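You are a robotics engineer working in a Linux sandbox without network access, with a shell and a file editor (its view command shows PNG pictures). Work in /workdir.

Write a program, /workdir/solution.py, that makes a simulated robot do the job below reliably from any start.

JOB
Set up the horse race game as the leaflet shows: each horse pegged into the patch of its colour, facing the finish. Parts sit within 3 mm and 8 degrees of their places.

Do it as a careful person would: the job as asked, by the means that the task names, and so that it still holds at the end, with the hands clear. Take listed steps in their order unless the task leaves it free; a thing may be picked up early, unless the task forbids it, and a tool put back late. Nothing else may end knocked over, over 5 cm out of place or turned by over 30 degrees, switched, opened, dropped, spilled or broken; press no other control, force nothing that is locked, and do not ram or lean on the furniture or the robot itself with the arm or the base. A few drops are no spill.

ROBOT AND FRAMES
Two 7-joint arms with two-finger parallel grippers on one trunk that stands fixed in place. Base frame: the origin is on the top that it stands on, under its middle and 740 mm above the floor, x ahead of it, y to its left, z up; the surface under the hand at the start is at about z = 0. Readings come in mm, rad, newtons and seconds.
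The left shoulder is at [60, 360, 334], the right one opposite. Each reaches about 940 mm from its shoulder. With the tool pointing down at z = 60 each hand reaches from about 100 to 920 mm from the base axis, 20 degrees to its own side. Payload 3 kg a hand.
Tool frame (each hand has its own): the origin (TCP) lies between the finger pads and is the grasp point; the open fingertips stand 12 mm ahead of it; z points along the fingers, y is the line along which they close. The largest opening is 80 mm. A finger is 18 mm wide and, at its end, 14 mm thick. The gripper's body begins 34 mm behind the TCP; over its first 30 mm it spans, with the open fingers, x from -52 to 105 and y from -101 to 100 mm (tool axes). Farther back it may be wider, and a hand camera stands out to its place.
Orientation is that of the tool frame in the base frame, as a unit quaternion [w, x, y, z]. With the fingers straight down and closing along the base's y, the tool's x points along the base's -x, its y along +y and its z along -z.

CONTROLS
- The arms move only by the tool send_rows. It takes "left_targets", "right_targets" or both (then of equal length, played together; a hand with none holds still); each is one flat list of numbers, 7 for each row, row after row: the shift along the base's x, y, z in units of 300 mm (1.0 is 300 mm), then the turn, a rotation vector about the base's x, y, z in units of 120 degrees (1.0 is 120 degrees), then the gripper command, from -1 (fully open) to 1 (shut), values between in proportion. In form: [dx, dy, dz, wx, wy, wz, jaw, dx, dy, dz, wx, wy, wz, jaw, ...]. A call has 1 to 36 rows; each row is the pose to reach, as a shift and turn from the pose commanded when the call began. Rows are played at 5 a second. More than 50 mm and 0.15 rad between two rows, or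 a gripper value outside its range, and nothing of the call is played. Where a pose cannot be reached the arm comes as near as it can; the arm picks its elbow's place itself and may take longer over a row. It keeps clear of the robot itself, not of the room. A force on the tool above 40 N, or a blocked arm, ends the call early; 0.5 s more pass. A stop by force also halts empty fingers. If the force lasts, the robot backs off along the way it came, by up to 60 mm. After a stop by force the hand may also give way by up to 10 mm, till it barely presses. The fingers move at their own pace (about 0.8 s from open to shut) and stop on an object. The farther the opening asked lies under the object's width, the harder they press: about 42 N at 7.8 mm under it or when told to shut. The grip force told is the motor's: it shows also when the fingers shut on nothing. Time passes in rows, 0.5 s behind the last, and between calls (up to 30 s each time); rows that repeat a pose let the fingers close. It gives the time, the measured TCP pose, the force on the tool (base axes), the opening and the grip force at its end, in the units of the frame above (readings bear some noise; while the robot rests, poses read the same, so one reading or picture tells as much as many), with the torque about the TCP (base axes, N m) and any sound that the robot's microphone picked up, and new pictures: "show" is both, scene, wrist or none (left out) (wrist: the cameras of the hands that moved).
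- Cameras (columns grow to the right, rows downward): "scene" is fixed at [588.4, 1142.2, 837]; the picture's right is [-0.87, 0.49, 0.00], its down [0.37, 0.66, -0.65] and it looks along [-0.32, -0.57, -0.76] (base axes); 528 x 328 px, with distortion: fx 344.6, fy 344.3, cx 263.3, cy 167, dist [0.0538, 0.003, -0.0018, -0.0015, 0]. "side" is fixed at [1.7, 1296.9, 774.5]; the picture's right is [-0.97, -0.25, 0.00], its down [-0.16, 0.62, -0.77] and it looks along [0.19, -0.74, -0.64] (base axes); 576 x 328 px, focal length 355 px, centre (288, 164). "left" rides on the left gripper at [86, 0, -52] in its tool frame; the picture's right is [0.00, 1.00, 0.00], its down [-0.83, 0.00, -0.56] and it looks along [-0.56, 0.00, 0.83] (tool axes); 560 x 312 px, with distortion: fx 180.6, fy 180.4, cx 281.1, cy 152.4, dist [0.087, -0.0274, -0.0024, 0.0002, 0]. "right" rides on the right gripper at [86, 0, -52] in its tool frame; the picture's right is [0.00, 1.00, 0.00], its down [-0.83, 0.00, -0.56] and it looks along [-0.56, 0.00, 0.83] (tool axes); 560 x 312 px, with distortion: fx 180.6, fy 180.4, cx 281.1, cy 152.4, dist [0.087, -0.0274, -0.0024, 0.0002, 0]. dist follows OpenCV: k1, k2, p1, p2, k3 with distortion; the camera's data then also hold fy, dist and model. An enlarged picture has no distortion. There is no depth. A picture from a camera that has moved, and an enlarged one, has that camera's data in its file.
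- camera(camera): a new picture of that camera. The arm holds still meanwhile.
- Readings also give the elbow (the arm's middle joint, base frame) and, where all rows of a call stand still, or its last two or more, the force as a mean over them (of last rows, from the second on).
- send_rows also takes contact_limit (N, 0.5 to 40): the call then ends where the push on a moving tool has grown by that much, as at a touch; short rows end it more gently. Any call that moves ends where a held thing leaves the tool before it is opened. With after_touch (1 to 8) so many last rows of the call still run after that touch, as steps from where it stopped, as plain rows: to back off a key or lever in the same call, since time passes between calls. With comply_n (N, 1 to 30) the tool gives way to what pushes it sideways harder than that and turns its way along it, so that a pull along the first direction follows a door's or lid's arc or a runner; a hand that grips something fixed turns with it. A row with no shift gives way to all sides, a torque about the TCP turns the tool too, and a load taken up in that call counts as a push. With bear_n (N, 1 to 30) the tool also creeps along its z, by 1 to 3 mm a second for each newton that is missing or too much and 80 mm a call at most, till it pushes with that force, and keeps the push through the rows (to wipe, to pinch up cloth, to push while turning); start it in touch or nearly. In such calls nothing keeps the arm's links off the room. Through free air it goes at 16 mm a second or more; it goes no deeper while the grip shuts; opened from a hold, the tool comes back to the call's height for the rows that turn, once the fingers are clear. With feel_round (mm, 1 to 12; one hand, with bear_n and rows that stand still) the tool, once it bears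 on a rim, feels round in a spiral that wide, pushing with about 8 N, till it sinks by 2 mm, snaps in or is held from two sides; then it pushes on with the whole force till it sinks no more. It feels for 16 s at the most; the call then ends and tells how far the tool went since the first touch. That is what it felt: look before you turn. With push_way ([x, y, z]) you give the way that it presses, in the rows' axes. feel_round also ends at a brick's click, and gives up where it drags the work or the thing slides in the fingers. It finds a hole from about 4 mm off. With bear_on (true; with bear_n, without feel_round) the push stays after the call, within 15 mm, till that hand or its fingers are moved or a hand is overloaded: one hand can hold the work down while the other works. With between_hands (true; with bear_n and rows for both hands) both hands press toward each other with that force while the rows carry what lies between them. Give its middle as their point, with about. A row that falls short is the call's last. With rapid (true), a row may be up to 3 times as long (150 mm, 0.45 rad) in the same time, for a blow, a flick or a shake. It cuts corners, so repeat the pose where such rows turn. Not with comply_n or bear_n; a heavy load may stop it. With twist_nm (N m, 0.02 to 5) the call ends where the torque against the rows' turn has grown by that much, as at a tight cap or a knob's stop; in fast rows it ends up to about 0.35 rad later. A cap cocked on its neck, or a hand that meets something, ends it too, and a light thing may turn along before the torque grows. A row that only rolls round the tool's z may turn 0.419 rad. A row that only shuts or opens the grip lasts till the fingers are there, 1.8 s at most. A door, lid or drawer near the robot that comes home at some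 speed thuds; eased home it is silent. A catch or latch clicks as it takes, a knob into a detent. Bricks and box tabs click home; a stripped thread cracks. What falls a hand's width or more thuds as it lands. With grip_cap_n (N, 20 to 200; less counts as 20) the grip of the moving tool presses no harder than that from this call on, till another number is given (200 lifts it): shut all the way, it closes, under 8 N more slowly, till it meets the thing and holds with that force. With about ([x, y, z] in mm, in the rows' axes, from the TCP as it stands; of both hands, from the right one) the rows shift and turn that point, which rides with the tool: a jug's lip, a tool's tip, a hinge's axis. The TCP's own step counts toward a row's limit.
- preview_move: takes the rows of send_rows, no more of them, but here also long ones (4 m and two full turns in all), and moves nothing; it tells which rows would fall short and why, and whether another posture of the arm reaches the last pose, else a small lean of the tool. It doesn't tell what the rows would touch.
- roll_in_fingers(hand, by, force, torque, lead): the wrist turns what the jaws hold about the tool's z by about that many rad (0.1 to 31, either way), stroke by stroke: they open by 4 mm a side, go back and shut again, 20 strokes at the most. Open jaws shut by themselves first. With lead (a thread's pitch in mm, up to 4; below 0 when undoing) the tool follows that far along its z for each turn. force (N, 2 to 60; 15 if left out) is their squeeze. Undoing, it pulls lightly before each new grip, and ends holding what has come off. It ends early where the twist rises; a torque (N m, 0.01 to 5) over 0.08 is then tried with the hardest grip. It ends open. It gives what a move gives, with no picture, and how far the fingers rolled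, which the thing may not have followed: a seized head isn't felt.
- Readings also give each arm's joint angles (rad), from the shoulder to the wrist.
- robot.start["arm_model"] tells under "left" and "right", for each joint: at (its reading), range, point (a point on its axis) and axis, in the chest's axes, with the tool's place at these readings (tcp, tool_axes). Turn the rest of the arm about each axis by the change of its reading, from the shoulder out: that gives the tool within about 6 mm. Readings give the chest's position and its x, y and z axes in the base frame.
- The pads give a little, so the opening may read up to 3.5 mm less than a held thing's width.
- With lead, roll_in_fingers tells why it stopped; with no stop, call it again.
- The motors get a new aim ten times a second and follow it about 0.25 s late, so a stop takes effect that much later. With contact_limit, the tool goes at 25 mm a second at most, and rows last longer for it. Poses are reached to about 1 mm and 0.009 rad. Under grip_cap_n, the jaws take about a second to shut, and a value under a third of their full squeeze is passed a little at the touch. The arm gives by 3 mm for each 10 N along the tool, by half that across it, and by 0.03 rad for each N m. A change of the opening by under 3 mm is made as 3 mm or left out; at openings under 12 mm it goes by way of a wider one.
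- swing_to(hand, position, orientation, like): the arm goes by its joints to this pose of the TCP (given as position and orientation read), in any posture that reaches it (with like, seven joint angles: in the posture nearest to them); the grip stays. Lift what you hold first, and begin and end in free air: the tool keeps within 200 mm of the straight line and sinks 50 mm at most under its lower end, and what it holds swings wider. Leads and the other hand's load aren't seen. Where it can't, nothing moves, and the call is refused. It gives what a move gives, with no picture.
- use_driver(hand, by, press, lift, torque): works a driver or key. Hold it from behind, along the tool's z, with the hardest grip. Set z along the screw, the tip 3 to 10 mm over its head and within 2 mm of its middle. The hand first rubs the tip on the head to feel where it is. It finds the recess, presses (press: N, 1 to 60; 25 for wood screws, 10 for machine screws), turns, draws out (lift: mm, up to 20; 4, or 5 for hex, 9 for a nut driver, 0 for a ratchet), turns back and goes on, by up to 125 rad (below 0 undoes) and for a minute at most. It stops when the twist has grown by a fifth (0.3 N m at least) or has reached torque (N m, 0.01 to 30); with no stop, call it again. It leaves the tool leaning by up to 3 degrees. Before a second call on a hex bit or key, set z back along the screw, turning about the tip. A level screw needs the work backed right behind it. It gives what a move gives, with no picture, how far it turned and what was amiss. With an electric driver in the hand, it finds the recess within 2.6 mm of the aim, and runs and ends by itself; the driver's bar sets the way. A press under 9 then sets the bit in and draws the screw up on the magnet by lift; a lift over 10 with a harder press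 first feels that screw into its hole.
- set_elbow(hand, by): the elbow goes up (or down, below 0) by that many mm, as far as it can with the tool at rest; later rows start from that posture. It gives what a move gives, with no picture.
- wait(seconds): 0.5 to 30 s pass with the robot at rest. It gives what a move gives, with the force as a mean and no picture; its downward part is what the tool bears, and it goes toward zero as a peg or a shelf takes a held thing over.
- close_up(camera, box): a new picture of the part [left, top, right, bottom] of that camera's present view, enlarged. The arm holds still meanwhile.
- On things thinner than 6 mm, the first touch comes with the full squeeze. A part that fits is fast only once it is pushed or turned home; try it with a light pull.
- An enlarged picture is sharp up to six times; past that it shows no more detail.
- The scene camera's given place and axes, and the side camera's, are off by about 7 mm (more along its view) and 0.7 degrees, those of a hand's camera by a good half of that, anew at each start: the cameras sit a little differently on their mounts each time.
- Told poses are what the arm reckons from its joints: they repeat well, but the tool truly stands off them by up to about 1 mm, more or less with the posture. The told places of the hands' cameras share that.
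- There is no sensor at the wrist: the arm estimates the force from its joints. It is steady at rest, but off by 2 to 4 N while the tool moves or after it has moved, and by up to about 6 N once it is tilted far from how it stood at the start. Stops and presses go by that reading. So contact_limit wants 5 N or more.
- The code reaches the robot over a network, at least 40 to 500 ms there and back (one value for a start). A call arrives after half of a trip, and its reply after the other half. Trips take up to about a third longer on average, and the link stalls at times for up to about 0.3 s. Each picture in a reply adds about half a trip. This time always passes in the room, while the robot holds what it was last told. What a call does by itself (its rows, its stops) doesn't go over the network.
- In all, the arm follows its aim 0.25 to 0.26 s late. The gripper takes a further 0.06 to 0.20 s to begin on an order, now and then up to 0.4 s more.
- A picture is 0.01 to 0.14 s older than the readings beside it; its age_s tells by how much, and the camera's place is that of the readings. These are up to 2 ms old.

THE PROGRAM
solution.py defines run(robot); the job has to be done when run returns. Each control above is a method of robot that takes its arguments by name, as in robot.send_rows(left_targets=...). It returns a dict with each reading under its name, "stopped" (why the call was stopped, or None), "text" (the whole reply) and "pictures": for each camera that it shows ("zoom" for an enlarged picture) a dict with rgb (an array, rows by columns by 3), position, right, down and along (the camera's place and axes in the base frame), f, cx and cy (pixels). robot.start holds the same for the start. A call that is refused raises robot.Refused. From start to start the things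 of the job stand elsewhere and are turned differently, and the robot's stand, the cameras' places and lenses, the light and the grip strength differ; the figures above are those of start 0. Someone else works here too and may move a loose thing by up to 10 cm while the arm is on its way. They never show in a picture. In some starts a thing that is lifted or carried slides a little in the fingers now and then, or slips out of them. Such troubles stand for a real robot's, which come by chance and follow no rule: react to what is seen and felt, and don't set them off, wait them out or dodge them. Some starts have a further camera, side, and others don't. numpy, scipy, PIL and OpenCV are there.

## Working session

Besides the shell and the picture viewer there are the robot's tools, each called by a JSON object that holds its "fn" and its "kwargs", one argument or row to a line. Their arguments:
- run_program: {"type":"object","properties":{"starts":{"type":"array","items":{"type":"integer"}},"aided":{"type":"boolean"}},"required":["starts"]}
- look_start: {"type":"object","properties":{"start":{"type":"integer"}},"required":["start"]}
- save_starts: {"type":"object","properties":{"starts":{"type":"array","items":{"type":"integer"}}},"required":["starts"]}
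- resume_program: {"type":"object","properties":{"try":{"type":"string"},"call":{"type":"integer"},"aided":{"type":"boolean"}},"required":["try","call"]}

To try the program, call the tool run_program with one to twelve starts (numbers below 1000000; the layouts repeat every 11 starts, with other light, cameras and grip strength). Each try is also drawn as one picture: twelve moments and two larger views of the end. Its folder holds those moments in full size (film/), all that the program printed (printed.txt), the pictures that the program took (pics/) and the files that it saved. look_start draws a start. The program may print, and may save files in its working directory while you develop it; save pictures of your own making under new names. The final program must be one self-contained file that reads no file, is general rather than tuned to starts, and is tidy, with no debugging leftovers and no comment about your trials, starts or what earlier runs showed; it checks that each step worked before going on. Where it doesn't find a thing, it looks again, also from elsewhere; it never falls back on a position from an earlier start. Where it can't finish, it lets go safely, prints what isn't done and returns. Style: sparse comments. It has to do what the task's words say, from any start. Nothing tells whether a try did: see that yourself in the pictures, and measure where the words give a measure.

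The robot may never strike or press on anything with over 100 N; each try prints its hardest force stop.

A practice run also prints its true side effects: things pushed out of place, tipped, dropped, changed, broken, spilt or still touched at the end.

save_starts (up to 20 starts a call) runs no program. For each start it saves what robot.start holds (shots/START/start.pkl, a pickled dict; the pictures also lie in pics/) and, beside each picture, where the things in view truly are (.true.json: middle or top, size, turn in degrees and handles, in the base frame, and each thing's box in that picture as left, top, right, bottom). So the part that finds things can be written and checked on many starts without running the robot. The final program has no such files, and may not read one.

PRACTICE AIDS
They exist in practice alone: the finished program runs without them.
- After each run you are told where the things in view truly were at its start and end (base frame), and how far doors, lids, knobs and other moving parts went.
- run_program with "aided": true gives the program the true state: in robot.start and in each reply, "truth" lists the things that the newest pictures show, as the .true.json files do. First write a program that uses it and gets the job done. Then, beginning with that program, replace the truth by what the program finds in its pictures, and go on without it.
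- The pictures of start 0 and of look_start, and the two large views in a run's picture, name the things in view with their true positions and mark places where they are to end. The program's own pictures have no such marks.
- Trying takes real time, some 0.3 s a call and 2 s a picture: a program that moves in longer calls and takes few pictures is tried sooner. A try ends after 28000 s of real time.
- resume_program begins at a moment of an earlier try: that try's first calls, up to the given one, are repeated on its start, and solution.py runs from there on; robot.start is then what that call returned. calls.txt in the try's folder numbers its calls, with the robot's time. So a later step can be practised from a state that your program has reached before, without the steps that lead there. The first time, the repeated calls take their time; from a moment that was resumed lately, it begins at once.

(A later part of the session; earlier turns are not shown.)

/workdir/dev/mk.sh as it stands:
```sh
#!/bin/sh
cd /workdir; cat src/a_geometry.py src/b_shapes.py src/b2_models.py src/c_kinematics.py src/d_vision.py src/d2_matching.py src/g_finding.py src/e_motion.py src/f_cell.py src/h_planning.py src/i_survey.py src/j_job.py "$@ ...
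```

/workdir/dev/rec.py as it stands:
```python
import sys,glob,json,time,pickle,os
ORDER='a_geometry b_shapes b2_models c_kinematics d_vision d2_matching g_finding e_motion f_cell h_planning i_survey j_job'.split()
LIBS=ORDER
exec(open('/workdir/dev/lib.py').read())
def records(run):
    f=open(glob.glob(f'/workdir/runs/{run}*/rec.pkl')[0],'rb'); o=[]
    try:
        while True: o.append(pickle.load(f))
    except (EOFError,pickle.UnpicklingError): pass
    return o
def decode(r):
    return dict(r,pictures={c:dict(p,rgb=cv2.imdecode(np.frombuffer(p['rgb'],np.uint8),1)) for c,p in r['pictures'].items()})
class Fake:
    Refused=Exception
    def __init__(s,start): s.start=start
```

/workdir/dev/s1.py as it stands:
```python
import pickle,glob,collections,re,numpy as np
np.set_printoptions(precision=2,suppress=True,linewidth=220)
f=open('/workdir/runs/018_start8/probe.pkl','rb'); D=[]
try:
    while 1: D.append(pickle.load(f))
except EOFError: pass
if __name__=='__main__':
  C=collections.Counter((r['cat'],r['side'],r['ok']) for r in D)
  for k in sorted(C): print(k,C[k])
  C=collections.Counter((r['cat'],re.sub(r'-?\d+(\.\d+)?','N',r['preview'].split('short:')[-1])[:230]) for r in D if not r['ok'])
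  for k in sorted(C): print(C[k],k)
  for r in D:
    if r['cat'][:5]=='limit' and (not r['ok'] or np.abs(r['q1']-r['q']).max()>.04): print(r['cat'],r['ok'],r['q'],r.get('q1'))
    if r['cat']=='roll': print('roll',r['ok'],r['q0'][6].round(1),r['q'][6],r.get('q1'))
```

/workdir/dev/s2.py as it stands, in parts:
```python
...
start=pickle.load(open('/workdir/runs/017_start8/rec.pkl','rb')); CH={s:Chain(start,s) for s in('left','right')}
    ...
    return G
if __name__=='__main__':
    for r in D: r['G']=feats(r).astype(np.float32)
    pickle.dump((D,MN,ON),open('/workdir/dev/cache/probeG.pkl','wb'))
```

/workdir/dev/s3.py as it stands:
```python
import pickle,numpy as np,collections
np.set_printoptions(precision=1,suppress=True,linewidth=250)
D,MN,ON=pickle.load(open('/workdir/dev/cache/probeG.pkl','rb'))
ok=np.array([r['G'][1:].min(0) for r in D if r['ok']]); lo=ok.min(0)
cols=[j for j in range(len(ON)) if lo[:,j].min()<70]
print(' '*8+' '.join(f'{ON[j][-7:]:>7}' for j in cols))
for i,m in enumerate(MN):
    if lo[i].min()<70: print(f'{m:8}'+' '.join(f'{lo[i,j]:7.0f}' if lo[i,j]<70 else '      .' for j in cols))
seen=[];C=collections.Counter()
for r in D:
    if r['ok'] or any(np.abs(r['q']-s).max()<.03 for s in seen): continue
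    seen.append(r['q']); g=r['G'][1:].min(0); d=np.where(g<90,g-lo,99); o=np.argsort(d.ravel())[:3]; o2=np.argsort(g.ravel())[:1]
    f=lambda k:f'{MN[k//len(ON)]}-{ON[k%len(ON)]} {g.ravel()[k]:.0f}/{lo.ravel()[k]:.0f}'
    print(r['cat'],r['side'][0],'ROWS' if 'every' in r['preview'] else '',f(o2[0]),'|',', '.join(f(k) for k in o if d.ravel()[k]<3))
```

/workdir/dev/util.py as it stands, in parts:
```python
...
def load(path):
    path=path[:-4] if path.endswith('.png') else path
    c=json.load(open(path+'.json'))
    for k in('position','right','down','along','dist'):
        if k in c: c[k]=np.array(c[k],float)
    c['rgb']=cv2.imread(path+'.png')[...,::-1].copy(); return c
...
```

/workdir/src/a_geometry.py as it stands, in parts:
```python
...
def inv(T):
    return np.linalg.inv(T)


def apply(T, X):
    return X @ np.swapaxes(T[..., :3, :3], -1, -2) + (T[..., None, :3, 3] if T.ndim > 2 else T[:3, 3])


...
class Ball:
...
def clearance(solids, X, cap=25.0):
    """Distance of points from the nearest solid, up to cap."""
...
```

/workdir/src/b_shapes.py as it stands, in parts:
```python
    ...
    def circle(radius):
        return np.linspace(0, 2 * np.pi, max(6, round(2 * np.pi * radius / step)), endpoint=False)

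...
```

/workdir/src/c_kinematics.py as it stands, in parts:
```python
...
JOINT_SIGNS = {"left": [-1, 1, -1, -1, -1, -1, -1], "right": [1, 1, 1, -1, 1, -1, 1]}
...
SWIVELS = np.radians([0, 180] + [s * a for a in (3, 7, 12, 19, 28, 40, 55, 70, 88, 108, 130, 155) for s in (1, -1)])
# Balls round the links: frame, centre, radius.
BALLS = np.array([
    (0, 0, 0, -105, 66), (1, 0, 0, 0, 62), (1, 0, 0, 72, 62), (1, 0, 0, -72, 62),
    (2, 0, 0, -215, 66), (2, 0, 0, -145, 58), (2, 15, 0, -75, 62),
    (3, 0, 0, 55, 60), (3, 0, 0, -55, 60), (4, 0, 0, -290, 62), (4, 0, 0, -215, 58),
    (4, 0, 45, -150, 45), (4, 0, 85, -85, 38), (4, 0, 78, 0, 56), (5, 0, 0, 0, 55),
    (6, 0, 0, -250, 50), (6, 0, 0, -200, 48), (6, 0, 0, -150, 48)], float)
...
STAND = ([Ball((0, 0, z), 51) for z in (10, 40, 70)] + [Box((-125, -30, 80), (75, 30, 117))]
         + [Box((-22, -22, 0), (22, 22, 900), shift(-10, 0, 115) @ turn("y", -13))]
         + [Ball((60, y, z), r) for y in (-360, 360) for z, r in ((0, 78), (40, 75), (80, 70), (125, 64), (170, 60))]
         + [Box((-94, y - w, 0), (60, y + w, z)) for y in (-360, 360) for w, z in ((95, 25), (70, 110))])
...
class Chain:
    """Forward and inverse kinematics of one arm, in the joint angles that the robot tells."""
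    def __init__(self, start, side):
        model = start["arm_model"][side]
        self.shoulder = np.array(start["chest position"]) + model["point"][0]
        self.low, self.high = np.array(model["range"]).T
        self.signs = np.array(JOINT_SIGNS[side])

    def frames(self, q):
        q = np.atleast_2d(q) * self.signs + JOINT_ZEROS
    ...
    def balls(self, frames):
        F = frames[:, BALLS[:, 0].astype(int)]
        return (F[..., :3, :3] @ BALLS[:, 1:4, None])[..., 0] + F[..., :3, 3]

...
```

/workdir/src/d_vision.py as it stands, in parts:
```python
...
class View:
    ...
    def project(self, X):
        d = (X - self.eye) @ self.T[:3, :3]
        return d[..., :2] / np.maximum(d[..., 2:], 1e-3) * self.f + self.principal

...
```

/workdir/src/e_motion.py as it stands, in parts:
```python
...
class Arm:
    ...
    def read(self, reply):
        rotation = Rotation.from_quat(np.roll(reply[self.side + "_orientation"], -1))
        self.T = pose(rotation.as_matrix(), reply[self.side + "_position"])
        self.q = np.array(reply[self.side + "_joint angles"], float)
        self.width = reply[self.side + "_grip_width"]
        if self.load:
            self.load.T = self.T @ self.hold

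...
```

```bash
cd /workdir; cat > dev/s4.py <<'E'
exec(open('/workdir/dev/s2.py').read().split("if __name__=='__main__':\n    for r in D")[0])
D,MN,ON=pickle.load(open('/workdir/dev/cache/probeG.pkl','rb'))
S=[r for r in D if r['side']=='left' and r['cat'] in('other90','start8') and abs(r['qo'][0]+1.55)<.15]
j=ON.index('o2')
print(len(S))
for r in S:
    g=r['G'][-1]; i=g[:,j].argmin()
    if g[i,j]<65 and (r['cat']=='start8' or (not r['ok'] and g[i,j]>20)) and g.min()>5:
        q=r['q1'] if r['ok'] else r['q']; fr=CH['left'].frames(q)[0]; c=CH['right'].balls(CH['right'].frames(r['qo']))[0,2]
        print(r['cat'],r.get('n',''),r['ok'],MN[i],round(g[i,j]),'tool',apply(inv(fr[6]),c).round(),'l6',apply(inv(fr[5]),c).round(),'l5',apply(inv(fr[4]),c).round(),fr[6][:3,3].round(),q.round(1),r['qo'][:3].round(1))
E
python3 dev/s4.py | sed 's/\. / /g; s/  */ /g' | cut -c1-200 | head -70
```

```text
433
other90 False cam 31 tool [ 197 16 -108.] l6 [ 37 -99 191.] l5 [ 88 -191 58.] [ 353 -318 312.] [ 1.6 0.8 -0.6 1.1 -0 1.4 1.4] [-1.5 -0.4 -0.1]
other90 False b16 40 tool [-149 -19 -196.] l6 [237 -11 16.] l5 [-118 -16 206.] [ 153 -164 179.] [ 1.4 0.3 0.1 2.1 -0.1 1 0 ] [-1.5 -0.4 -0.1]
other90 False b16 24 tool [ -83 -103 -220.] l6 [115 13 130.] l5 [ -23 -130 114.] [ 271 -206 178.] [ 1.2 0.6 0.1 1.5 -0.3 1.5 -0.5] [-1.5 -0.4 -0.1]
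other90 False top 21 tool [-99 140 -86.] l6 [ 237 -121 85.] l5 [-123 -85 236.] [ 307 -281 315.] [ 0.8 0.3 0.5 1.9 -1.1 0.6 -1.5] [-1.5 -0.4 -0.1]
other90 False palm 25 tool [ -22 -189 -95.] l6 [ 218 -112 138.] l5 [ 14 -138 245.] [ 292 -214 334.] [ 1.5 0.2 -0.2 1.8 -0.5 1.2 0.6] [-1.5 -0.4 -0.1]
other90 False coupl 27 tool [-139 -40 -96.] l6 [ 107 -111 143.] l5 [ 58 -143 143.] [ 280 -297 267.] [ 1.4 0.5 -0.1 1.5 -0.1 1.2 -1.2] [-1.5 -0.4 -0.1]
other90 False palm 26 tool [ -61 -177 -132.] l6 [ 56 -75 184.] l5 [ 53 -184 77.] [ 304 -301 193.] [ 1.2 0.7 0.1 1.3 -0 1.2 -0.5] [-1.5 -0.4 -0.1]
other90 False top 44 tool [-134 -90 -164.] l6 [ 81 -43 161.] l5 [ -24 -161 88.] [ 290 -351 167.] [ 1 0.7 0.3 1.5 -0.2 0.8 -1 ] [-1.5 -0.4 -0.1]
other90 False top 22 tool [ -94 -109 -165.] l6 [103 -42 144.] l5 [ -52 -144 98.] [ 249 -343 149.] [ 0.9 0.7 0.4 1.6 -0.2 0.7 -0.6] [-1.5 -0.4 -0.1]
other90 False b17 59 tool [-157 61 -135.] l6 [236 -72 -81.] l5 [-244 81 34.] [ 286 -278 204.] [ 2.3 0.9 -1.2 2.1 -0.8 -0.2 0.1] [-1.5 -0.4 -0.1]
start8 23 False palm 46 tool [ -76 194 -115.] l6 [-18 -92 180.] l5 [ 72 -180 59.] [ 344 -441 268.] [ 1.1 0.9 0.2 1.1 -0.1 0.7 -3.3] [-1.5 -0.5 -0.1]
start8 25 False palm 46 tool [ -76 194 -115.] l6 [-18 -92 180.] l5 [ 72 -180 59.] [ 344 -441 268.] [ 1.1 0.9 0.2 1.1 -0.1 0.7 -3.3] [-1.5 -0.4 -0.1]
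start8 27 False palm 46 tool [ -76 194 -115.] l6 [-18 -92 180.] l5 [ 72 -180 59.] [ 344 -441 268.] [ 1.1 0.9 0.2 1.1 -0.1 0.7 -3.3] [-1.5 -0.5 -0.1]
start8 30 False top 42 tool [ -55 194 -155.] l6 [ 3 -52 183.] l5 [ 27 -183 44.] [ 344 -441 223.] [ 1.1 0.9 0.2 1.2 -0.1 0.6 -3.3] [-1.5 -0.5 -0.1]
start8 35 False palm 39 tool [ 74 -183 -140.] l6 [-15 -67 168.] l5 [ 68 -168 3.] [ 325 -401 196.] [ 1.2 1.1 0 0.7 0 1.3 -0.2] [-1.5 -0.4 -0.1]
start8 36 False palm 60 tool [ -87 -197 -146.] l6 [ -8 -61 193.] l5 [ 59 -193 15.] [ 349 -403 198.] [ 1.1 1.1 0.2 0.8 -0.2 1.2 -0.9] [-1.5 -0.4 -0.1]
start8 39 False palm 39 tool [ 74 -183 -140.] l6 [-15 -67 168.] l5 [ 68 -168 3.] [ 325 -401 196.] [ 1.2 1.1 0 0.7 0 1.3 -0.2] [-1.5 -0.5 -0.1]
start8 40 False palm 52 tool [ -4 -206 -157.] l6 [ 0 -50 186.] l5 [ 48 -186 14.] [ 335 -397 180.] [ 1.1 1.1 0.3 0.7 -0.3 1.3 -0.5] [-1.5 -0.5 -0.1]
start8 42 False palm 39 tool [ 74 -183 -140.] l6 [-15 -67 168.] l5 [ 68 -168 3.] [ 325 -401 196.] [ 1.2 1.1 0 0.7 0 1.3 -0.2] [-1.5 -0.5 -0.1]
start8 43 False palm 52 tool [ -4 -206 -157.] l6 [ 0 -50 186.] l5 [ 48 -186 14.] [ 335 -397 180.] [ 1.1 1.1 0.3 0.7 -0.3 1.3 -0.5] [-1.5 -0.5 -0.1]
start8 45 True palm 57 tool [ -84 -202 -102.] l6 [ -1 -105 200.] l5 [ 103 -200 22.] [ 350 -403 243.] [ 1 1.1 0.5 0.7 -0.5 1.3 -0.8] [-1.5 -0.5 -0.1]
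start8 46 False palm 39 tool [ 74 -183 -140.] l6 [-15 -67 168.] l5 [ 68 -168 3.] [ 325 -401 196.] [ 1.2 1.1 0 0.7 0 1.3 -0.2] [-1.5 -0.4 -0.1]
start8 47 False palm 41 tool [ -2 -203 -128.] l6 [ -6 -79 180.] l5 [ 78 -180 14.] [ 332 -402 210.] [ 1.1 1.1 0.3 0.7 -0.2 1.3 -0.5] [-1.5 -0.4 -0.1]
start8 50 False palm 38 tool [ 4 -183 -168.] l6 [ 48 -39 178.] l5 [ -11 -178 61.] [ 319 -368 172.] [ 1.2 0.8 0 1.4 0 0.7 -0.2] [-1.5 -0.5 -0.1]
start8 54 False cam 45 tool [ 139 -88 -142.] l6 [ 26 -65 153.] l5 [ 49 -153 50.] [ 299 -380 197.] [ 1.2 0.9 0.1 1.1 -0.1 1.2 0.6] [-1.5 -0.4 -0.1]
start8 55 False palm 42 tool [ 91 -157 -164.] l6 [ 49 -43 177.] l5 [ 6 -177 65.] [ 319 -373 178.] [ 1 0.8 0.3 1.3 -0.2 0.9 0.3] [-1.5 -0.4 -0.1]
start8 58 False cam 45 tool [ 139 -88 -142.] l6 [ 26 -65 153.] l5 [ 49 -153 50.] [ 299 -380 197.] [ 1.2 0.9 0.1 1.1 -0.1 1.2 0.6] [-1.5 -0.4 -0.1]
start8 59 False top 51 tool [ 118 -122 -182.] l6 [ 57 -25 167.] l5 [ -2 -167 62.] [ 306 -368 156.] [ 0.9 1 0.5 1.1 -0.5 1.1 0.6] [-1.5 -0.4 -0.1]
start8 62 False cam 45 tool [ 139 -88 -142.] l6 [ 26 -65 153.] l5 [ 49 -153 50.] [ 299 -380 197.] [ 1.2 0.9 0.1 1.1 -0.1 1.2 0.6] [-1.5 -0.5 -0.1]
start8 63 False palm 38 tool [ 112 -131 -139.] l6 [ 81 -68 172.] l5 [ 44 -172 96.] [ 308 -368 200.] [ 0.7 1.1 1 1.1 -0.9 1.3 0.7] [-1.5 -0.5 -0.1]
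start8 64 False top 31 tool [ 97 -116 -172.] l6 [ 92 -35 152.] l5 [ 21 -152 96.] [ 287 -369 166.] [ 0.7 1.3 1.2 1.1 -1.2 1.4 0.7] [-1.5 -0.5 -0.1]
start8 66 True palm 36 tool [ 114 -132 -74.] l6 [ 77 -133 175.] l5 [ 122 -175 94.] [ 308 -368 265.] [ 0.7 1.1 1.1 1 -0.9 1.4 0.7] [-1.5 -0.5 -0.1]
start8 67 False palm 38 tool [ 112 -131 -139.] l6 [ 81 -68 172.] l5 [ 44 -172 96.] [ 308 -368 200.] [ 0.7 1.1 1 1.1 -0.9 1.3 0.7] [-1.5 -0.5 -0.1]
start8 70 False top 32 tool [ 112 -95 -183.] l6 [ 58 -24 144.] l5 [ 5 -144 62.] [ 277 -364 150.] [ 0.9 1 0.6 1.1 -0.6 1.3 0.7] [-1.5 -0.5 -0.1]
start8 73 False b15 41 tool [-124 88 -259.] l6 [ 60 52 150.] l5 [ -79 -150 -3.] [ 366 -436 164.] [ 1.3 1 -0 1 -0.3 0.7 -2.4] [-1.5 -0.5 -0.1]
start8 75 False b15 41 tool [-124 88 -259.] l6 [ 60 52 150.] l5 [ -79 -150 -3.] [ 366 -436 164.] [ 1.3 1 -0 1 -0.3 0.7 -2.4] [-1.5 -0.4 -0.1]
start8 77 False b15 41 tool [-124 88 -259.] l6 [ 60 52 150.] l5 [ -79 -150 -3.] [ 366 -436 164.] [ 1.3 1 -0 1 -0.3 0.7 -2.4] [-1.5 -0.5 -0.1]
start8 165 False fing 64 tool [ 27 -157 85.] l6 [ 63 -292 157.] l5 [ 265 -157 136.] [ 287 -317 416.] [ 1.2 0.4 -0 1.3 0 1.3 0 ] [-1.5 -0.4 -0.1]
start8 183 False fing 11 tool [ 9 -112 58.] l6 [ 82 -265 112.] l5 [ 259 -112 101.] [ 245 -344 388.] [ 1 0.7 0.5 1 -0.3 1.5 0 ] [-1.5 -0.4 -0.1]
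start8 184 False fing 37 tool [ 16 -137 67.] l6 [ 92 -274 138.] l5 [ 260 -138 127.] [ 270 -331 396.] [ 0.8 0.6 0.7 1.1 -0.4 1.4 0.1] [-1.5 -0.4 -0.1]
start8 187 False fing 11 tool [ 9 -112 58.] l6 [ 82 -265 112.] l5 [ 259 -112 101.] [ 245 -344 388.] [ 1 0.7 0.5 1 -0.3 1.5 0 ] [-1.5 -0.4 -0.1]
start8 296 False b14 32 tool [ 16 -159 -230.] l6 [ 21 23 145.] l5 [ -30 -145 6.] [ 291 -378 104.] [ 1.3 1 -0 1.1 0 1 -0.3] [-1.5 -0.5 -0 ]
start8 297 True palm 37 tool [ 13 -166 -186.] l6 [136 -21 159.] l5 [ -81 -159 112.] [ 266 -261 147.] [1.2 0.5 0 1.8 0 0.8 0.4] [-1.5 -0.5 -0 ]
start8 298 False b14 32 tool [ 16 -159 -230.] l6 [ 21 23 145.] l5 [ -30 -145 6.] [ 291 -378 104.] [ 1.3 1 -0 1.1 0 1 -0.3] [-1.5 -0.5 -0 ]
start8 299 False b16 44 tool [ 23 -153 -204.] l6 [ 68 -3 153.] l5 [ -39 -153 56.] [ 283 -329 129.] [1.3 0.8 0 1.4 0 0.9 0 ] [-1.5 -0.5 -0 ]
start8 302 False b14 32 tool [ 16 -159 -230.] l6 [ 21 23 145.] l5 [ -30 -145 6.] [ 291 -378 104.] [ 1.3 1 -0 1.1 0 1 -0.3] [-1.5 -0.5 -0 ]
start8 303 False b15 57 tool [ 28 -167 -243.] l6 [ 62 36 167.] l5 [ -63 -167 36.] [ 292 -339 85.] [ 1 1 0.4 1.3 -0.3 1 0 ] [-1.5 -0.5 -0 ]
start8 306 False b14 32 tool [ 16 -159 -230.] l6 [ 20 23 145.] l5 [ -30 -145 6.] [ 291 -378 104.] [ 1.3 1 -0 1.1 0 1 -0.3] [-1.5 -0.5 -0 ]
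start8 307 False b15 54 tool [ 26 -163 -267.] l6 [ 50 60 161.] l5 [ -76 -161 17.] [ 286 -343 60.] [ 1 1.1 0.4 1.2 -0.4 1.1 -0.1] [-1.5 -0.5 -0 ]
start8 310 False b14 32 tool [ 16 -159 -230.] l6 [ 20 23 145.] l5 [ -30 -145 6.] [ 291 -378 104.] [ 1.3 1 -0 1.1 0 1 -0.3] [-1.5 -0.5 -0 ]
start8 311 False b15 49 tool [ 24 -157 -277.] l6 [ 42 70 152.] l5 [ -81 -152 8.] [ 277 -347 51.] [ 1 1.1 0.4 1.1 -0.4 1.1 -0.1] [-1.5 -0.5 -0 ]
start8 314 False b14 32 tool [ 16 -159 -230.] l6 [ 20 23 145.] l5 [ -30 -145 6.] [ 291 -378 104.] [ 1.3 1 -0 1.1 0 1 -0.3] [-1.5 -0.5 -0 ]
start8 315 False b15 38 tool [ 28 -142 -290.] l6 [ 40 83 136.] l5 [ -92 -136 5.] [ 259 -346 36.] [ 1 1.2 0.5 1.1 -0.5 1.2 -0.1] [-1.5 -0.5 -0 ]
start8 316 False b15 39 tool [ 29 -143 -290.] l6 [ 52 83 142.] l5 [ -95 -142 23.] [ 260 -344 36.] [ 0.9 1.2 0.7 1.1 -0.7 1.2 -0 ] [-1.5 -0.5 -0 ]
start8 318 False palm 17 tool [ 11 -136 -182.] l6 [ 60 -25 134.] l5 [ 10 -134 65.] [ 259 -346 146.] [ 0.9 1 0.6 1.1 -0.5 1.3 -0.1] [-1.5 -0.5 -0 ]
start8 320 False b14 37 tool [ 18 -146 -225.] l6 [ 53 18 143.] l5 [ -35 -143 44.] [ 270 -356 104.] [ 1 1.1 0.5 1.1 -0.5 1.2 -0.1] [-1.5 -0.5 -0 ]
start8 322 False palm 33 tool [ 16 -160 -185.] l6 [ 39 -22 153.] l5 [ 3 -153 44.] [ 291 -378 149.] [ 1.1 1 0.3 1.1 -0.3 1.1 -0.2] [-1.5 -0.5 -0 ]
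start8 323 False b15 38 tool [ 22 -148 -248.] l6 [ 54 41 146.] l5 [ -57 -146 37.] [ 274 -357 82.] [ 0.9 1.1 0.6 1.1 -0.6 1.2 -0.1] [-1.5 -0.5 -0 ]
start8 325 False b15 47 tool [ 21 -156 -227.] l6 [ 73 20 157.] l5 [ -35 -157 67.] [ 279 -347 100.] [ 0.8 1.2 0.9 1.1 -0.9 1.4 0 ] [-1.5 -0.5 -0 ]
start8 327 False b15 50 tool [ 16 -159 -230.] l6 [ 71 23 159.] l5 [ -45 -159 60.] [ 291 -378 104.] [ 0.8 1.2 0.9 1 -0.9 1.2 -0 ] [-1.5 -0.5 -0 ]
start8 334 False b15 50 tool [ 16 -159 -230.] l6 [ 71 23 159.] l5 [ -45 -159 60.] [ 291 -378 104.] [ 0.8 1.2 0.9 1 -0.9 1.2 -0 ] [-1.5 -0.5 -0 ]
start8 336 False b15 50 tool [ 16 -159 -230.] l6 [ 71 23 159.] l5 [ -45 -159 60.] [ 291 -378 104.] [ 0.8 1.2 0.9 1 -0.9 1.2 -0 ] [-1.5 -0.5 -0 ]
start8 338 False b14 21 tool [ 16 -159 -230.] l6 [ 3 23 136.] l5 [ -22 -136 -8.] [ 291 -378 104.] [ 1.5 1 -0.3 1.1 0.3 1.1 -0.5] [-1.5 -0.5 -0 ]
start8 340 False b14 21 tool [ 16 -159 -230.] l6 [ 3 23 136.] l5 [ -22 -136 -8.] [ 291 -378 104.] [ 1.5 1 -0.3 1.1 0.3 1.1 -0.5] [-1.5 -0.5 -0 ]
start8 344 False b14 21 tool [ 16 -159 -230.] l6 [ 3 23 136.] l5 [ -22 -136 -9.] [ 291 -378 104.] [ 1.5 1 -0.3 1.1 0.3 1.1 -0.5] [-1.5 -0.5 -0 ]
start8 345 False b14 61 tool [ 15 -187 -248.] l6 [ 15 41 173.] l5 [ -43 -173 -6.] [ 311 -347 80.] [ 1.2 1 0 1.1 -0 1.1 -0.3] [-1.5 -0.5 -0 ]
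start8 348 False b14 21 tool [ 16 -159 -230.] l6 [ 3 23 136.] l5 [ -22 -136 -9.] [ 291 -378 104.] [ 1.5 1 -0.3 1.1 0.3 1.1 -0.5] [-1.5 -0.5 -0 ]
start8 349 False b14 59 tool [ 23 -168 -283.] l6 [ 23 76 157.] l5 [ -79 -157 -11.] [ 284 -341 42.] [ 1.1 1.1 0.2 1.1 -0.2 1.1 -0.3] [-1.5 -0.5 -0 ]
start8 350 False b15 65 tool [ 21 -174 -276.] l6 [ 40 69 168.] l5 [ -79 -168 11.] [ 289 -341 49.] [ 1 1.1 0.5 1.1 -0.4 1.2 -0.2] [-1.5 -0.5 -0 ]
```

```bash
cd /workdir; cat > dev/s5.py <<'E'
exec(open('/workdir/dev/s2.py').read().split("if __name__=='__main__':\n    for r in D")[0])
# carve: for points in each link frame, least distance to any obstacle over all OK postures
import matplotlib
E
cat > dev/s5.py <<'E'
exec(open('/workdir/dev/s2.py').read().split("if __name__=='__main__':\n    for r in D")[0])
def obstacles(r):
    o='right' if r['side']=='left' else 'left'; fo=CH[o].frames(r['qo']); bo=CH[o].balls(fo)[0]
    return STAND+[Ball(c,x) for c,x in zip(bo[:9],BALLS[:9,4])]
for side in('left','right'):
    for name,k,c,rad in(('bulge+',4,(0,78,0),56),('bulge-',4,(0,-78,0),56),('mid+',4,(0,85,-85),38),('mid-',4,(0,-85,-85),38),('top+',6,(0,75,-131),20),('top-',6,(0,-75,-131),20),
      ('top+x',6,(55,55,-131),20),('top-x',6,(55,-55,-131),20),('top+-x',6,(-55,55,-131),20),('top--x',6,(-55,-55,-131),20)):
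        g=[]
        for r in D:
            if r['ok'] and r['side']==side:
                fr=CH[side].frames(r['q1'])[0]; X=apply(fr[k],np.array([c],float)); b=CH[side].balls(fr[None])[0]
                g.append(min(clearance(obstacles(r),X,200)[0],(np.linalg.norm(b[:4]-X,axis=1)-BALLS[:4,4]).min())-rad)
        print(side,name,np.sort(g)[:8].round())
E
python3 dev/s5.py
```

```text
left bulge+ [24. 25. 27. 28. 29. 29. 30. 31.]
left bulge- [-8. -6. -4. -3. -0.  3.  4.  6.]
left mid+ [ 7.  9. 12. 12. 16. 16. 19. 20.]
left mid- [-0. 12. 14. 15. 16. 18. 18. 20.]
left top+ [12. 12. 13. 17. 22. 23. 26. 27.]
left top- [ 8. 15. 21. 25. 25. 29. 29. 29.]
left top+x [-15.  20.  21.  21.  23.  24.  27.  28.]
left top-x [12. 12. 16. 17. 17. 22. 23. 25.]
left top+-x [-15.   2.   9.  13.  14.  18.  18.  23.]
left top--x [-2. -2. -0. 10. 11. 13. 13. 14.]
right bulge+ [ 8. 10. 10. 11. 11. 12. 13. 14.]
right bulge- [ 7.  8. 25. 29. 46. 47. 49. 51.]
right mid+ [ 5. 17. 19. 20. 25. 26. 27. 28.]
right mid- [-1.  0. 14. 15. 38. 38. 39. 40.]
right top+ [31. 35. 40. 45. 49. 49. 53. 53.]
right top- [21. 23. 26. 29. 34. 35. 35. 38.]
right top+x [41. 45. 49. 58. 60. 61. 61. 63.]
right top-x [ 0.  7.  8. 10. 11. 12. 13. 15.]
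right top+-x [ 4.  8. 14. 23. 38. 40. 42. 43.]
right top--x [-5.  7. 16. 17. 21. 22. 22. 26.]
```

```bash
cd /workdir; cat dev/lib.py | head -40; ls shots | head -30; ls runs/017_start8/pics | head; cat > dev/s6.py <<'E'
exec(open('/workdir/dev/s2.py').read().split("if __name__=='__main__':\n    for r in D")[0])
tiles=[]
for s,cam in((0,'scene'),(0,'side'),(3,'scene'),(5,'scene'),(8,'scene'),(10,'scene')):
    st=pickle.load(open(f'/workdir/shots/{s}/start.pkl','rb'))
    if cam not in st['pictures']: continue
    p=st['pictures'][cam]; v=View(p); im=cv2.resize(p['rgb'],None,fx=1.5,fy=1.5)[:492,:792].copy()
    for side in('left','right'):
        c=Chain(st,side); fr=c.frames(np.array(st[side+'_joint angles'])); b=c.balls(fr)[0]
        for i,(X,r) in enumerate(zip(b,BALLS[:,4])):
            d=((X-v.eye)@v.T[:3,2]); 
            if d>50 and i>=9: cv2.circle(im,tuple((v.project(X)*1.5).astype(int).tolist()),int(r*v.f/d*1.5),(255,0,0) if i in(11,12,13) else (0,200,0) if side=='left' else (0,0,255),1)
    tiles.append(cv2.resize(im,(792,492)))
cv2.imwrite('/workdir/dev/g.png',np.vstack([np.hstack(tiles[i:i+2]) for i in range(0,len(tiles)-1,2)])[...,::-1])
E
python3 dev/s6.py
```

```text
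import sys,glob,json,time,pickle,os
sys.path.insert(0,'/workdir/dev')
from util import load,gridimg,gam
for _f in LIBS if 'LIBS' in globals() else ('a_geometry','b_shapes','b2_models','c_kinematics','d_vision'):
    exec(compile(open(f'/workdir/src/{_f}.py').read(),_f,'exec'))
np.set_printoptions(precision=2,suppress=True,linewidth=200)
K=np.array([1,1,1,57.3,57.3,57.3])
def getview(path,mount=EYE,width=80):
    c=load(path); v=View(c,1,mount); v.raw=c['rgb']; v.blockers=[b.at(v.tool) for b in PALM[:3]+fingers(width)]; return v
def rectv(v,T,w,h,s):
    g=lattice((np.arange(int(h*s))+.5)/s-h/2,(np.arange(int(w*s))+.5)/s-w/2).reshape(int(h*s),int(w*s),2)
    X=apply(T,np.stack([g[...,1],0*g[...,0],-g[...,0]],-1)); uv=v.project(X).astype(np.float32)
    return cv2.remap(v.raw,uv[...,0],uv[...,1],cv2.INTER_CUBIC)
def draw(v,items,z=2,blockers=(),im=None):
    im=cv2.resize(gam(v.raw,.75),None,fx=z,fy=z,interpolation=cv2.INTER_CUBIC) if im is None else im
    for shape,T in items:
        L=visible_lines(shape,T,v,blockers,3000)
        for u,s in zip(v.project(apply(T,L[0])),L[3]):
            cv2.circle(im,(int(((u[0]+.5)*z-.5)*16),int(((u[1]+.5)*z-.5)*16)),14 if z>1 else 8,(0,255,0) if s else (0,255,255),-1,cv2.LINE_AA,4)
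    return im
def save(ims,cols,path='/workdir/dev/g.png'):
    H=max(i.shape[0] for i in ims); W=max(i.shape[1] for i in ims); o=[]
    for i in ims: c=np.zeros((H,W,3),np.uint8); c[:i.shape[0],:i.shape[1]]=i; o.append(c)
    while len(o)%cols: o.append(np.zeros_like(o[0]))
    cv2.imwrite(path,np.vstack([np.hstack(o[i:i+cols]) for i in range(0,len(o),cols)])[...,::-1])
0
1
10
2
3
4
5
6
7
8
9
000_left.json
000_left.png
000_right.json
000_right.png
000_scene.json
000_scene.png
000_side.json
000_side.png
001_zoom.json
001_zoom.png
```

View /workdir/dev/g.png

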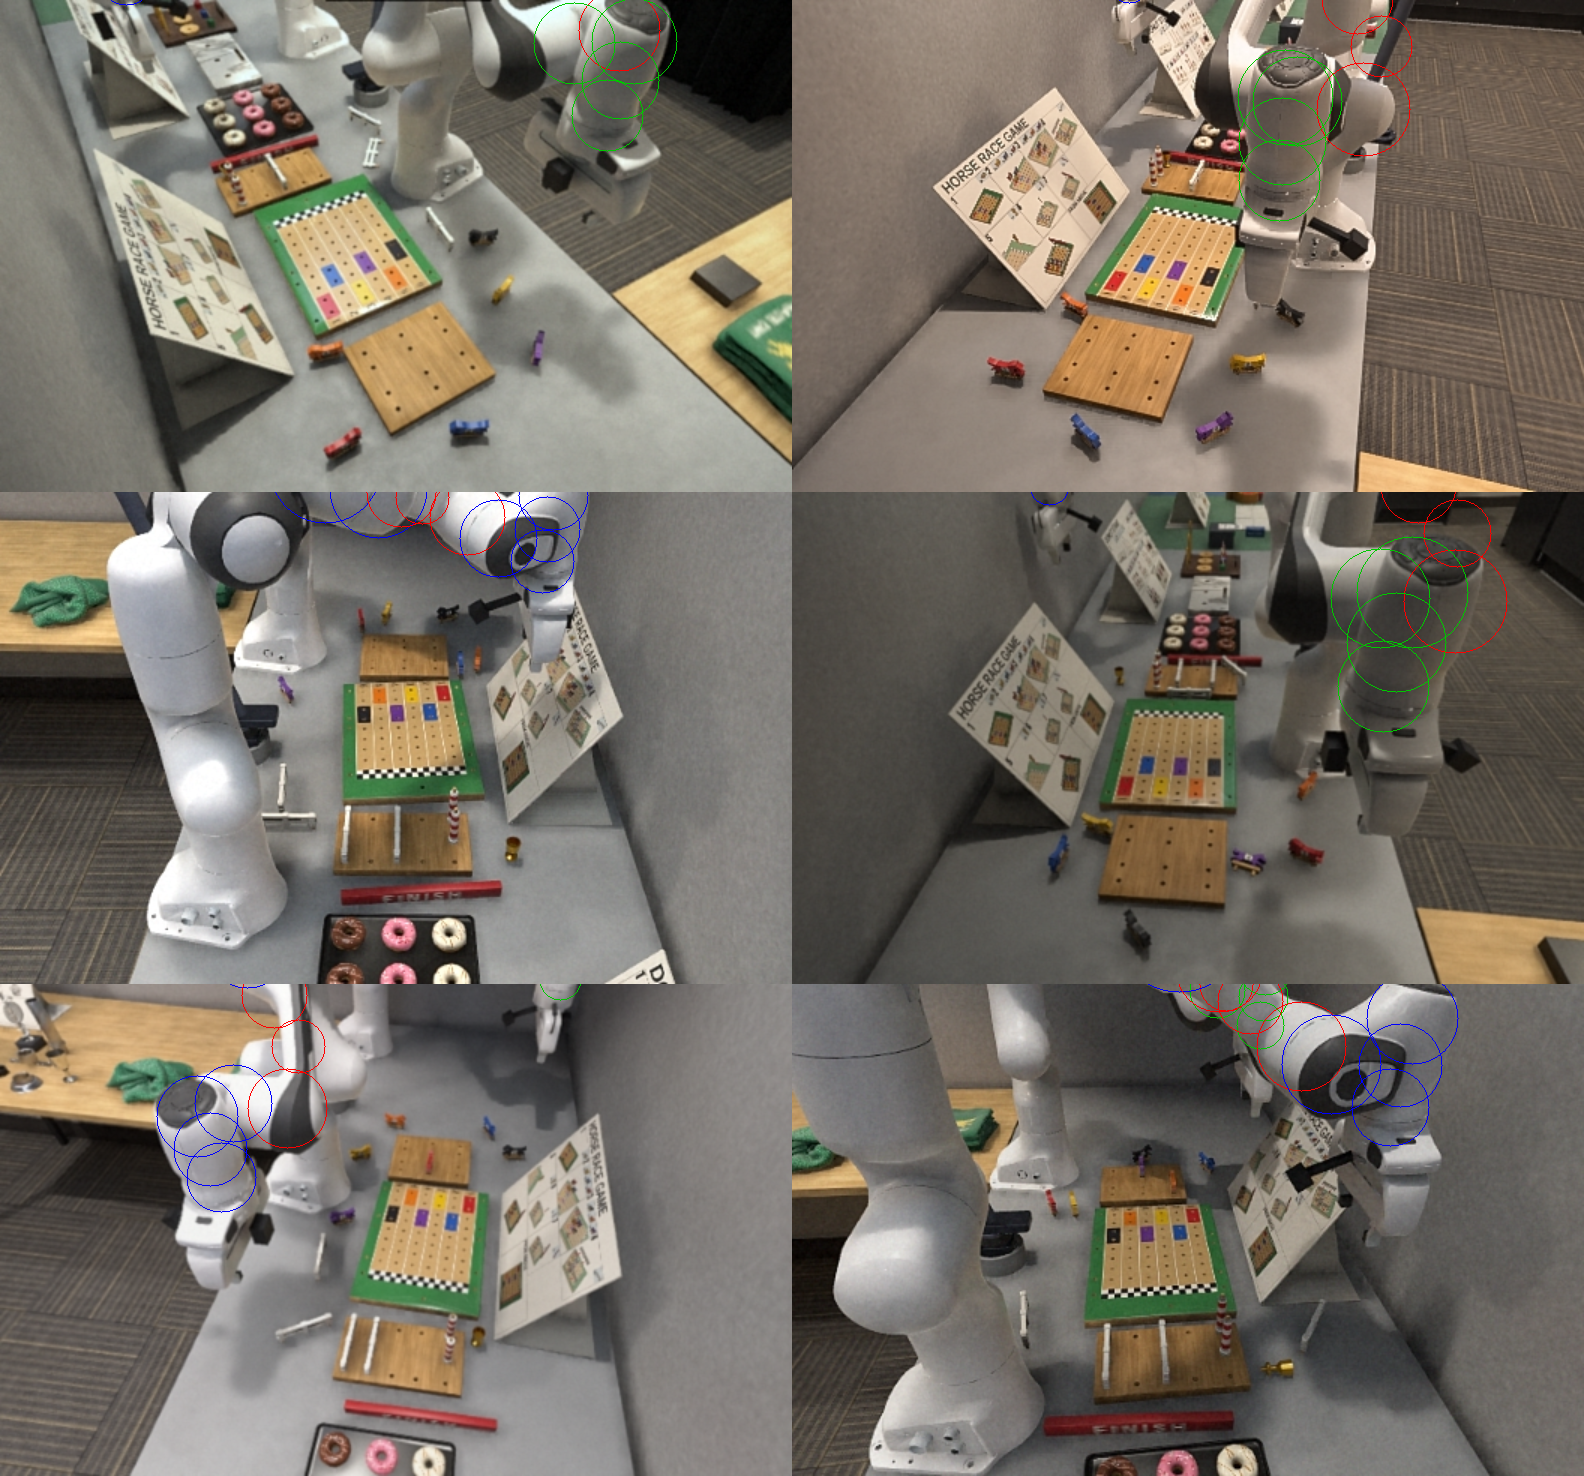

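```bash
cd /workdir; python3 - <<'E'
s=open('src/c_kinematics.py').read()
s=s.replace("""        self.signs = np.array(JOINT_SIGNS[side])
""","""        self.signs = np.array(JOINT_SIGNS[side])
        self.centres = BALLS[:, 1:4] * [1, -1 if side == "left" else 1, 1]
""").replace("(F[..., :3, :3] @ BALLS[:, 1:4, None])","(F[..., :3, :3] @ self.centres[..., None])")
s=s.replace("# Balls round the links: frame, centre, radius.","# Balls round the right arm's links: frame, centre, radius. The left arm is its mirror image.")
open('src/c_kinematics.py','w').write(s)
E
python3 dev/s2.py; python3 dev/s3.py > /tmp/s3.txt; head -22 /tmp/s3.txt; tail -n +23 /tmp/s3.txt | awk '{split($0,a,"|"); n=split(a[1],b," "); split(b[n],c,"/"); if (c[1]>20) print}' | cut -c1-150
```

```text
         tr_low  tr_bar    mast own_col wn_foot oth_col th_foot      o0      o1      o2      o3      o4      o5      o6      o8      o9     o10     o11     o12     o13     o14     o17   ohand      s0      s1      s2      s3     s11     s12
b2            .       .       .       .       .       .       .       .       .       .       .       .       .       .       .       .       .       .       .      52       .       .       .       .       .       .       .       .       .
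b3            .       .       .       .       .       .       .       .       .       .       .       .       .       .       .       .       .       .      56      58       .       .      68       .       .       .       .       .       .
b7            .       .      15       .       .       .       .       .       .       .       .       .       .       .       .       .       .       .       .       .       .       .       .       .       .       .       .       .       .
b8            .       .      12       .       .       .       .       .       .       .       .       .       .       .       .       .       .       .       .       .       .       .       .       .       .       .       .       .       .
b9            .       .       6       .       .       .       .       .       .       .       .       .       .       .       .       .       .       .       .       .       .       .       .       .       .       .       .       .       .
b10           .       .      18       .       .       .       .       .       .       .       .       .       .       .       .       .       .       .       .       .       .       .       .       .       .       .       .       .       .
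b11           .       .      16       .       .       .       .       .       .       .       .       .       .      66       .       .       .       .       .       .       .       .       .       .       .      45      36       .       .
b12           .       .      -2       .       .       .       .       .       .      52      64      54      30      25       .       .       .       .       .       .       .       .       .       .      53      29      14       .       .
b13           .      56     -10       .       .       .       .       .      53       9      15      22      10      14      10      70       .       .       .      66       .       .      14       .      59      31      17       .       .
b14           .       .      19       .       .       .       .       .       .      68      61       .      60      62      69       .       .       .      58      68       .       .      37       .       .      47      42       .       .
b15           .       .      19       .       .       .       .      65      43      23      13      17      11      13      20      51      26      12       4      -6      39      68       6       .       .      25      19       .       .
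b16           .       .      34       .       .       .       .      53      54      20      24      33      29      13      34       .       .      45      37      40       .       .      16       .       .      36      24       .       .
b17           .      64      49       .       .      69       .      52      66      22      31      46      32      28      57       .       .       .       .       .       .       .      32       .       .      56      45       .       .
palm         38      17      10      24      15      24      45      22      34       9      10       6      10      28      42       .       .       .       .       .       .       .      10      33      49       3       9       .      61
palm2        39      16      11      20      12      30      45      27      39      14      25      12      15      36       .       .       .       .       .       .       .       .      14      50      49       1      11       .       .
coupl        59      17      38      67      65      60       .      51      46      26      23      54      48      62       .       .       .       .       .       .       .       .      34      68       .      57       .       .       .
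cam          37      13       8      61       .      41      38      33      33      11      24      29      26      42      56       .       .       .       .       .       .       .      24      43      57      18       5      43      55
bracket      68      43      36       .       .      55       .      53      65      19      47      63      54       .      61       .       .       .       .       .       .       .      51       .       .      44      33       .      61
top          64      42       8      49       .      55       .      33      39       8      12      20       8      19      48       .       .       .       .       .       .       .      11      46       .      34      24       .      50
fing         41       7       8      26      34      20      57      27      65      25      36      36      38      66       .       .       .       .       .       .       .       .      18      44      40       9      18       .       .
own l ROWS palm-own_col 37/24 | 
own l  palm-own_col 29/24 | top-s0 40/46, top-own_col 46/49
own l  palm-own_col 29/24 | top-own_col 49/49, top-s0 48/46
own l  palm-own_col 26/24 | palm-own_col 26/24, top-own_col 50/49
own l  palm-own_col 32/24 | top-own_col 50/49, top-s0 46/46
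own l  palm-own_col 26/24 | top-own_col 49/49, top-s0 46/46, palm-own_col 26/24
own l  palm-own_col 31/24 | top-s0 41/46, top-own_col 45/49
other90 l ROWS top-o2 21/8 | 
other90 l ROWS b13-o2 24/9 | 
limit3 l ROWS palm-own_col 33/24 | palm2-s0 47/50
other35 l  fing-o2 23/25 | fing-o2 23/25
other0 r  palm-o0 26/22 | palm2-oth_col 30/30, palm2-o0 30/27
other0 r  palm-oth_col 22/24 | palm2-oth_col 27/30, palm-oth_col 22/24
other0 r ROWS b13-o3 22/15 | 
start3 l  b12-s2 73/29 | 
start3 l  top-s3 56/24 | 
start3 l  top-s12 110/50 | 
start3 l  b16-o2 22/20 | b14-o2 67/68, palm2-oth_col 31/30, palm-o0 23/22
start0 l  top-s12 95/50 | 
start0 r  top-o3 79/12 | 
start0 l  top-s12 104/50 | 
start8 r  b15-s2 49/25 | 
start8 r  b12-s2 95/29 | 
start8 r  b12-s2 87/29 | 
start8 r  b15-s2 97/25 | 
start8 r  b12-s2 69/29 | 
start8 r  b12-s3 78/14 | 
start8 r  b12-s3 93/14 | 
start8 r  top-s12 105/50 | 
start8 r  b15-s2 64/25 | b15-s1 84/82
start8 r  palm-s2 93/3 | 
start8 r  top-s12 103/50 | 
start8 r  top-s12 103/50 | 
start8 r  b15-s2 91/25 | 
start8 r  top-s12 105/50 | 
start8 r  top-s3 55/24 | 
start8 r  top-s12 116/50 | 
start8 r  top-s12 112/50 | 
```

```bash
cd /workdir; cat > dev/s7.py <<'E'
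exec(open('/workdir/dev/s2.py').read().split("if __name__=='__main__':\n    for r in D")[0])
D,MN,ON=pickle.load(open('/workdir/dev/cache/probeG.pkl','rb')); np.set_printoptions(precision=1)
seen=[]
def info(r):
    q=r['q1'] if r['ok'] else r['q']; t=CH[r['side']].frames(np.linspace(r['q0'],q,15))[:,6,:3,3]
    return np.linalg.norm(t-np.linspace(t[0],t[-1],15),axis=1).max(),min(t[0,2],t[-1,2])-t[:,2].min(),t[0],t[-1]
for r in D:
    if not r['ok'] and r['G'][1:].min()>34 and not any(np.abs(r['q']-s).max()<.03 for s in seen):
        seen.append(r['q']); b,s,t0,t1=info(r)
        print(r['cat'],r.get('n'),r['side'][0],r.get('load'),round(r['G'].min()),'bow',round(b),'sink',round(s),t0.round(),t1.round(),r['q0'],r['q'],r.get('g',[[0]])[0].round())
I=np.array([info(r)[:2] for r in D if r['ok']]); print(np.sort(I,0)[-6:].T)
print('min q6 ok',np.sort([r['q1'][5] for r in D if r['ok'] and r['cat'][:5]=='start'])[:10])
print('things gap, ok with load',np.sort([r['g'][0][1] for r in D if r['ok'] and r.get('load')])[:10])
E
python3 dev/s7.py | sed 's/\. / /g; s/  */ /g'
```

```text
Traceback (most recent call last):
  File "/workdir/dev/s7.py", line 10, in <module>
    print(r['cat'],r.get('n'),r['side'][0],r.get('load'),round(r['G'].min()),'bow',round(b),'sink',round(s),t0.round(),t1.round(),r['q0'],r['q'],r.get('g',[[0]])[0].round())
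                                                                                                                                                 ^^^^^^^^^^^^^^^^^^^^^^^^^
AttributeError: 'list' object has no attribute 'round'. Did you mean: 'count'?
```

```bash
cd /workdir; sed -i "s/r.get('g',\[\[0\]\])\[0\].round()/r.get('g',np.zeros((1,1)))[0].round()/" dev/s7.py; python3 dev/s7.py | sed 's/\. / /g; s/  */ /g'
```

```text
own None l None 37 bow 2 sink 0 [265 250 56.] [232 258 65.] [-0.1 0.3 0.9 2.8 2.1 -0.3 -0.4] [-0.2 0.3 0.9 2.8 2.4 -0.3 -0.7] [0.]
start3 119 l red horse 34 bow 65 sink 2 [214 465 92.] [406 712 238.] [-0.4 0.2 -0.7 2.8 -2.5 -0.5 0.1] [-0.5 -0.1 -0.3 2.6 -1.2 0.4 0.1] [ 73 150 73.]
start3 388 l fence 56 bow 61 sink 6 [260 -73 147.] [202 156 144.] [ 0.1 0.2 1.1 2.6 1.2 -0.1 -1.5] [-0.6 0.2 1.7 2.7 2.8 -0.5 -0.1] [90 79 63.]
start3 389 l fence 102 bow 16 sink 0 [260 -73 147.] [290 55 140.] [ 0.1 0.2 1.1 2.6 1.2 -0.1 -1.5] [-0.2 0.2 1.4 2.6 2 -0.3 -0.8] [90 64 64.]
start0 148 l yellow horse 95 bow 56 sink 0 [106 756 76.] [402 391 197.] [-1.6 0.2 0.1 2.6 0.3 0.5 -2.6] [-0.5 -0.3 0 2.9 1.4 1 1.4] [ 62 122 57.]
start0 164 r yellow horse 71 bow 4 sink 0 [380 359 182.] [475 366 272.] [ 1.2 0.8 -0 1.8 0.1 -0.3 0.5] [ 1.2 0.8 -0.2 1.6 0 -0.1 -3 ] [ 60 117 60.]
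start0 240 l orange horse 104 bow 110 sink 0 [459 687 93.] [270 604 104.] [-0.5 0.4 -0.2 2.2 -0.2 0.7 -0.7] [-0.4 0.2 -0.2 2.6 2.4 -0.3 1.7] [52 44 22.]
start8 446 r fence 49 bow 50 sink 0 [ 265 -804 170.] [ 238 -544 144.] [-1.4 0.1 0.2 2.6 -1.1 0.2 -1.3] [-1.7 -0.2 0.6 2.9 -2.3 -0.4 -2.8] [111 89 89.]
start8 447 r fence 95 bow 12 sink 0 [ 265 -804 170.] [ 295 -693 171.] [-1.4 0.1 0.2 2.6 -1.1 0.2 -1.3] [-1.6 -0.1 0.4 2.7 -1.7 -0.1 -2.1] [111 126 102.]
start8 461 r fence 69 bow 96 sink 0 [ 204 -600 193.] [ 549 -409 357.] [-1.7 -0.3 0.4 2.8 -2.5 -0.4 -2.6] [-0.8 -0.5 0.8 2.6 -1.2 0.3 0.8] [150 118 118.]
start8 462 r fence 69 bow 55 sink 0 [ 204 -600 193.] [ 249 -824 372.] [-1.7 -0.3 0.4 2.8 -2.5 -0.4 -2.6] [-1.4 -0.4 0.2 2.6 -1.2 0.4 -2.6] [150 150 150.]
start8 465 r fence 69 bow 55 sink 0 [ 249 -824 373.] [ 430 -561 245.] [-1.3 -0.4 0.2 2.6 -1.3 0.4 -2.5] [-1.5 -0.5 0.9 2.7 -1.8 -0.1 -0.9] [150 140 140.]
start8 477 r fence 78 bow 26 sink 2 [ 407 -419 253.] [ 348 -580 169.] [-0.2 -0.3 -0.4 2.7 -2.2 -0.4 0.5] [ 1.2 -0 -2.2 2.6 -2.3 -0.4 0.7] [150 116 105.]
start8 496 r fence 88 bow 60 sink 27 [ 373 -497 149.] [ 524 -570 193.] [ 1.3 0.6 -1.7 2.6 -2.5 -0.3 0.9] [ 0.4 0.1 -0.8 2.5 -1.2 0.5 0.9] [76 38 35.]
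start8 736 r fence 105 bow 124 sink 0 [ 109 -786 94.] [ -34 -750 359.] [-1.6 0.2 0.1 2.5 0.4 0.6 0.8] [-2.1 -0.6 0.1 2.6 -2.4 -0.2 -3.3] [ 80 150 80.]
start8 737 r fence 64 bow 122 sink 0 [ 109 -786 94.] [ 43 -672 248.] [-1.6 0.2 0.1 2.5 0.4 0.6 0.8] [-2.1 -0.6 0.2 2.9 -2.4 -0.2 -3.3] [ 80 141 80.]
start8 739 r fence 93 bow 77 sink 0 [ 331 -806 246.] [ 309 -578 173.] [-1.9 -0.1 0.8 2.5 -1.1 0 -0.8] [-2.2 -0.3 1.4 2.5 -2.7 -0.5 -2.4] [126 49 49.]
start8 740 r fence 103 bow 21 sink 0 [ 331 -806 246.] [ 393 -673 224.] [-1.9 -0.1 0.8 2.5 -1.1 0 -0.8] [-2.1 -0.2 1.1 2.5 -1.9 -0.2 -1.6] [126 82 82.]
start8 741 r fence 103 bow 5 sink 0 [ 331 -806 246.] [ 380 -744 246.] [-1.9 -0.1 0.8 2.5 -1.1 0 -0.8] [-2 -0.1 0.9 2.5 -1.5 -0.1 -1.2] [126 128 126.]
start8 752 r fence 63 bow 42 sink 0 [ 266 -523 141.] [ 434 -767 379.] [-1.9 -0.1 1 2.7 -2.6 -0.4 -2.8] [-1.4 -0.2 0.4 2.3 -2.1 -0 -1.1] [ 74 150 44.]
start8 755 r fence 103 bow 37 sink 0 [ 434 -767 380.] [ 365 -886 741.] [-1.3 -0.2 0.3 2.3 -2.1 -0 -1.2] [-0.8 -0.3 -0.2 1.8 -1.7 0.3 0.5] [150 150 150.]
start8 770 r fence 27 bow 105 sink 7 [ 300 -387 127.] [ 520 -580 326.] [ 1.6 0.6 -1.7 2.8 -2.5 -0.5 1.2] [ 0.4 -0.2 -1 2.3 -2.4 -0.2 0.7] [ 62 126 46.]
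start8 779 r fence 109 bow 76 sink 0 [ 520 -579 417.] [ 612 -674 360.] [-0.7 -0.2 0 2.1 -2.5 -0.4 1 ] [-0.4 0 -0.1 2.1 -1 0.5 0.1] [150 69 69.]
start8 780 r fence 109 bow 20 sink 0 [ 520 -579 417.] [ 622 -621 439.] [-0.7 -0.2 0 2.1 -2.5 -0.4 1 ] [-0.5 -0.1 -0 2.1 -1.7 0 0.6] [150 128 128.]
[[126.2 126.2 128.4 128.5 129.4 130.4]
 [ 20.1 20.8 21.1 23.4 24 32.1]]
min q6 ok [-0.5 -0.5 -0.5 -0.5 -0.5 -0.5 -0.5 -0.4 -0.4 -0.4]
things gap, ok with load [23.5 24.4 28.2 31.6 33.8 34.1 34.4 35.6 35.9 36.1]
```

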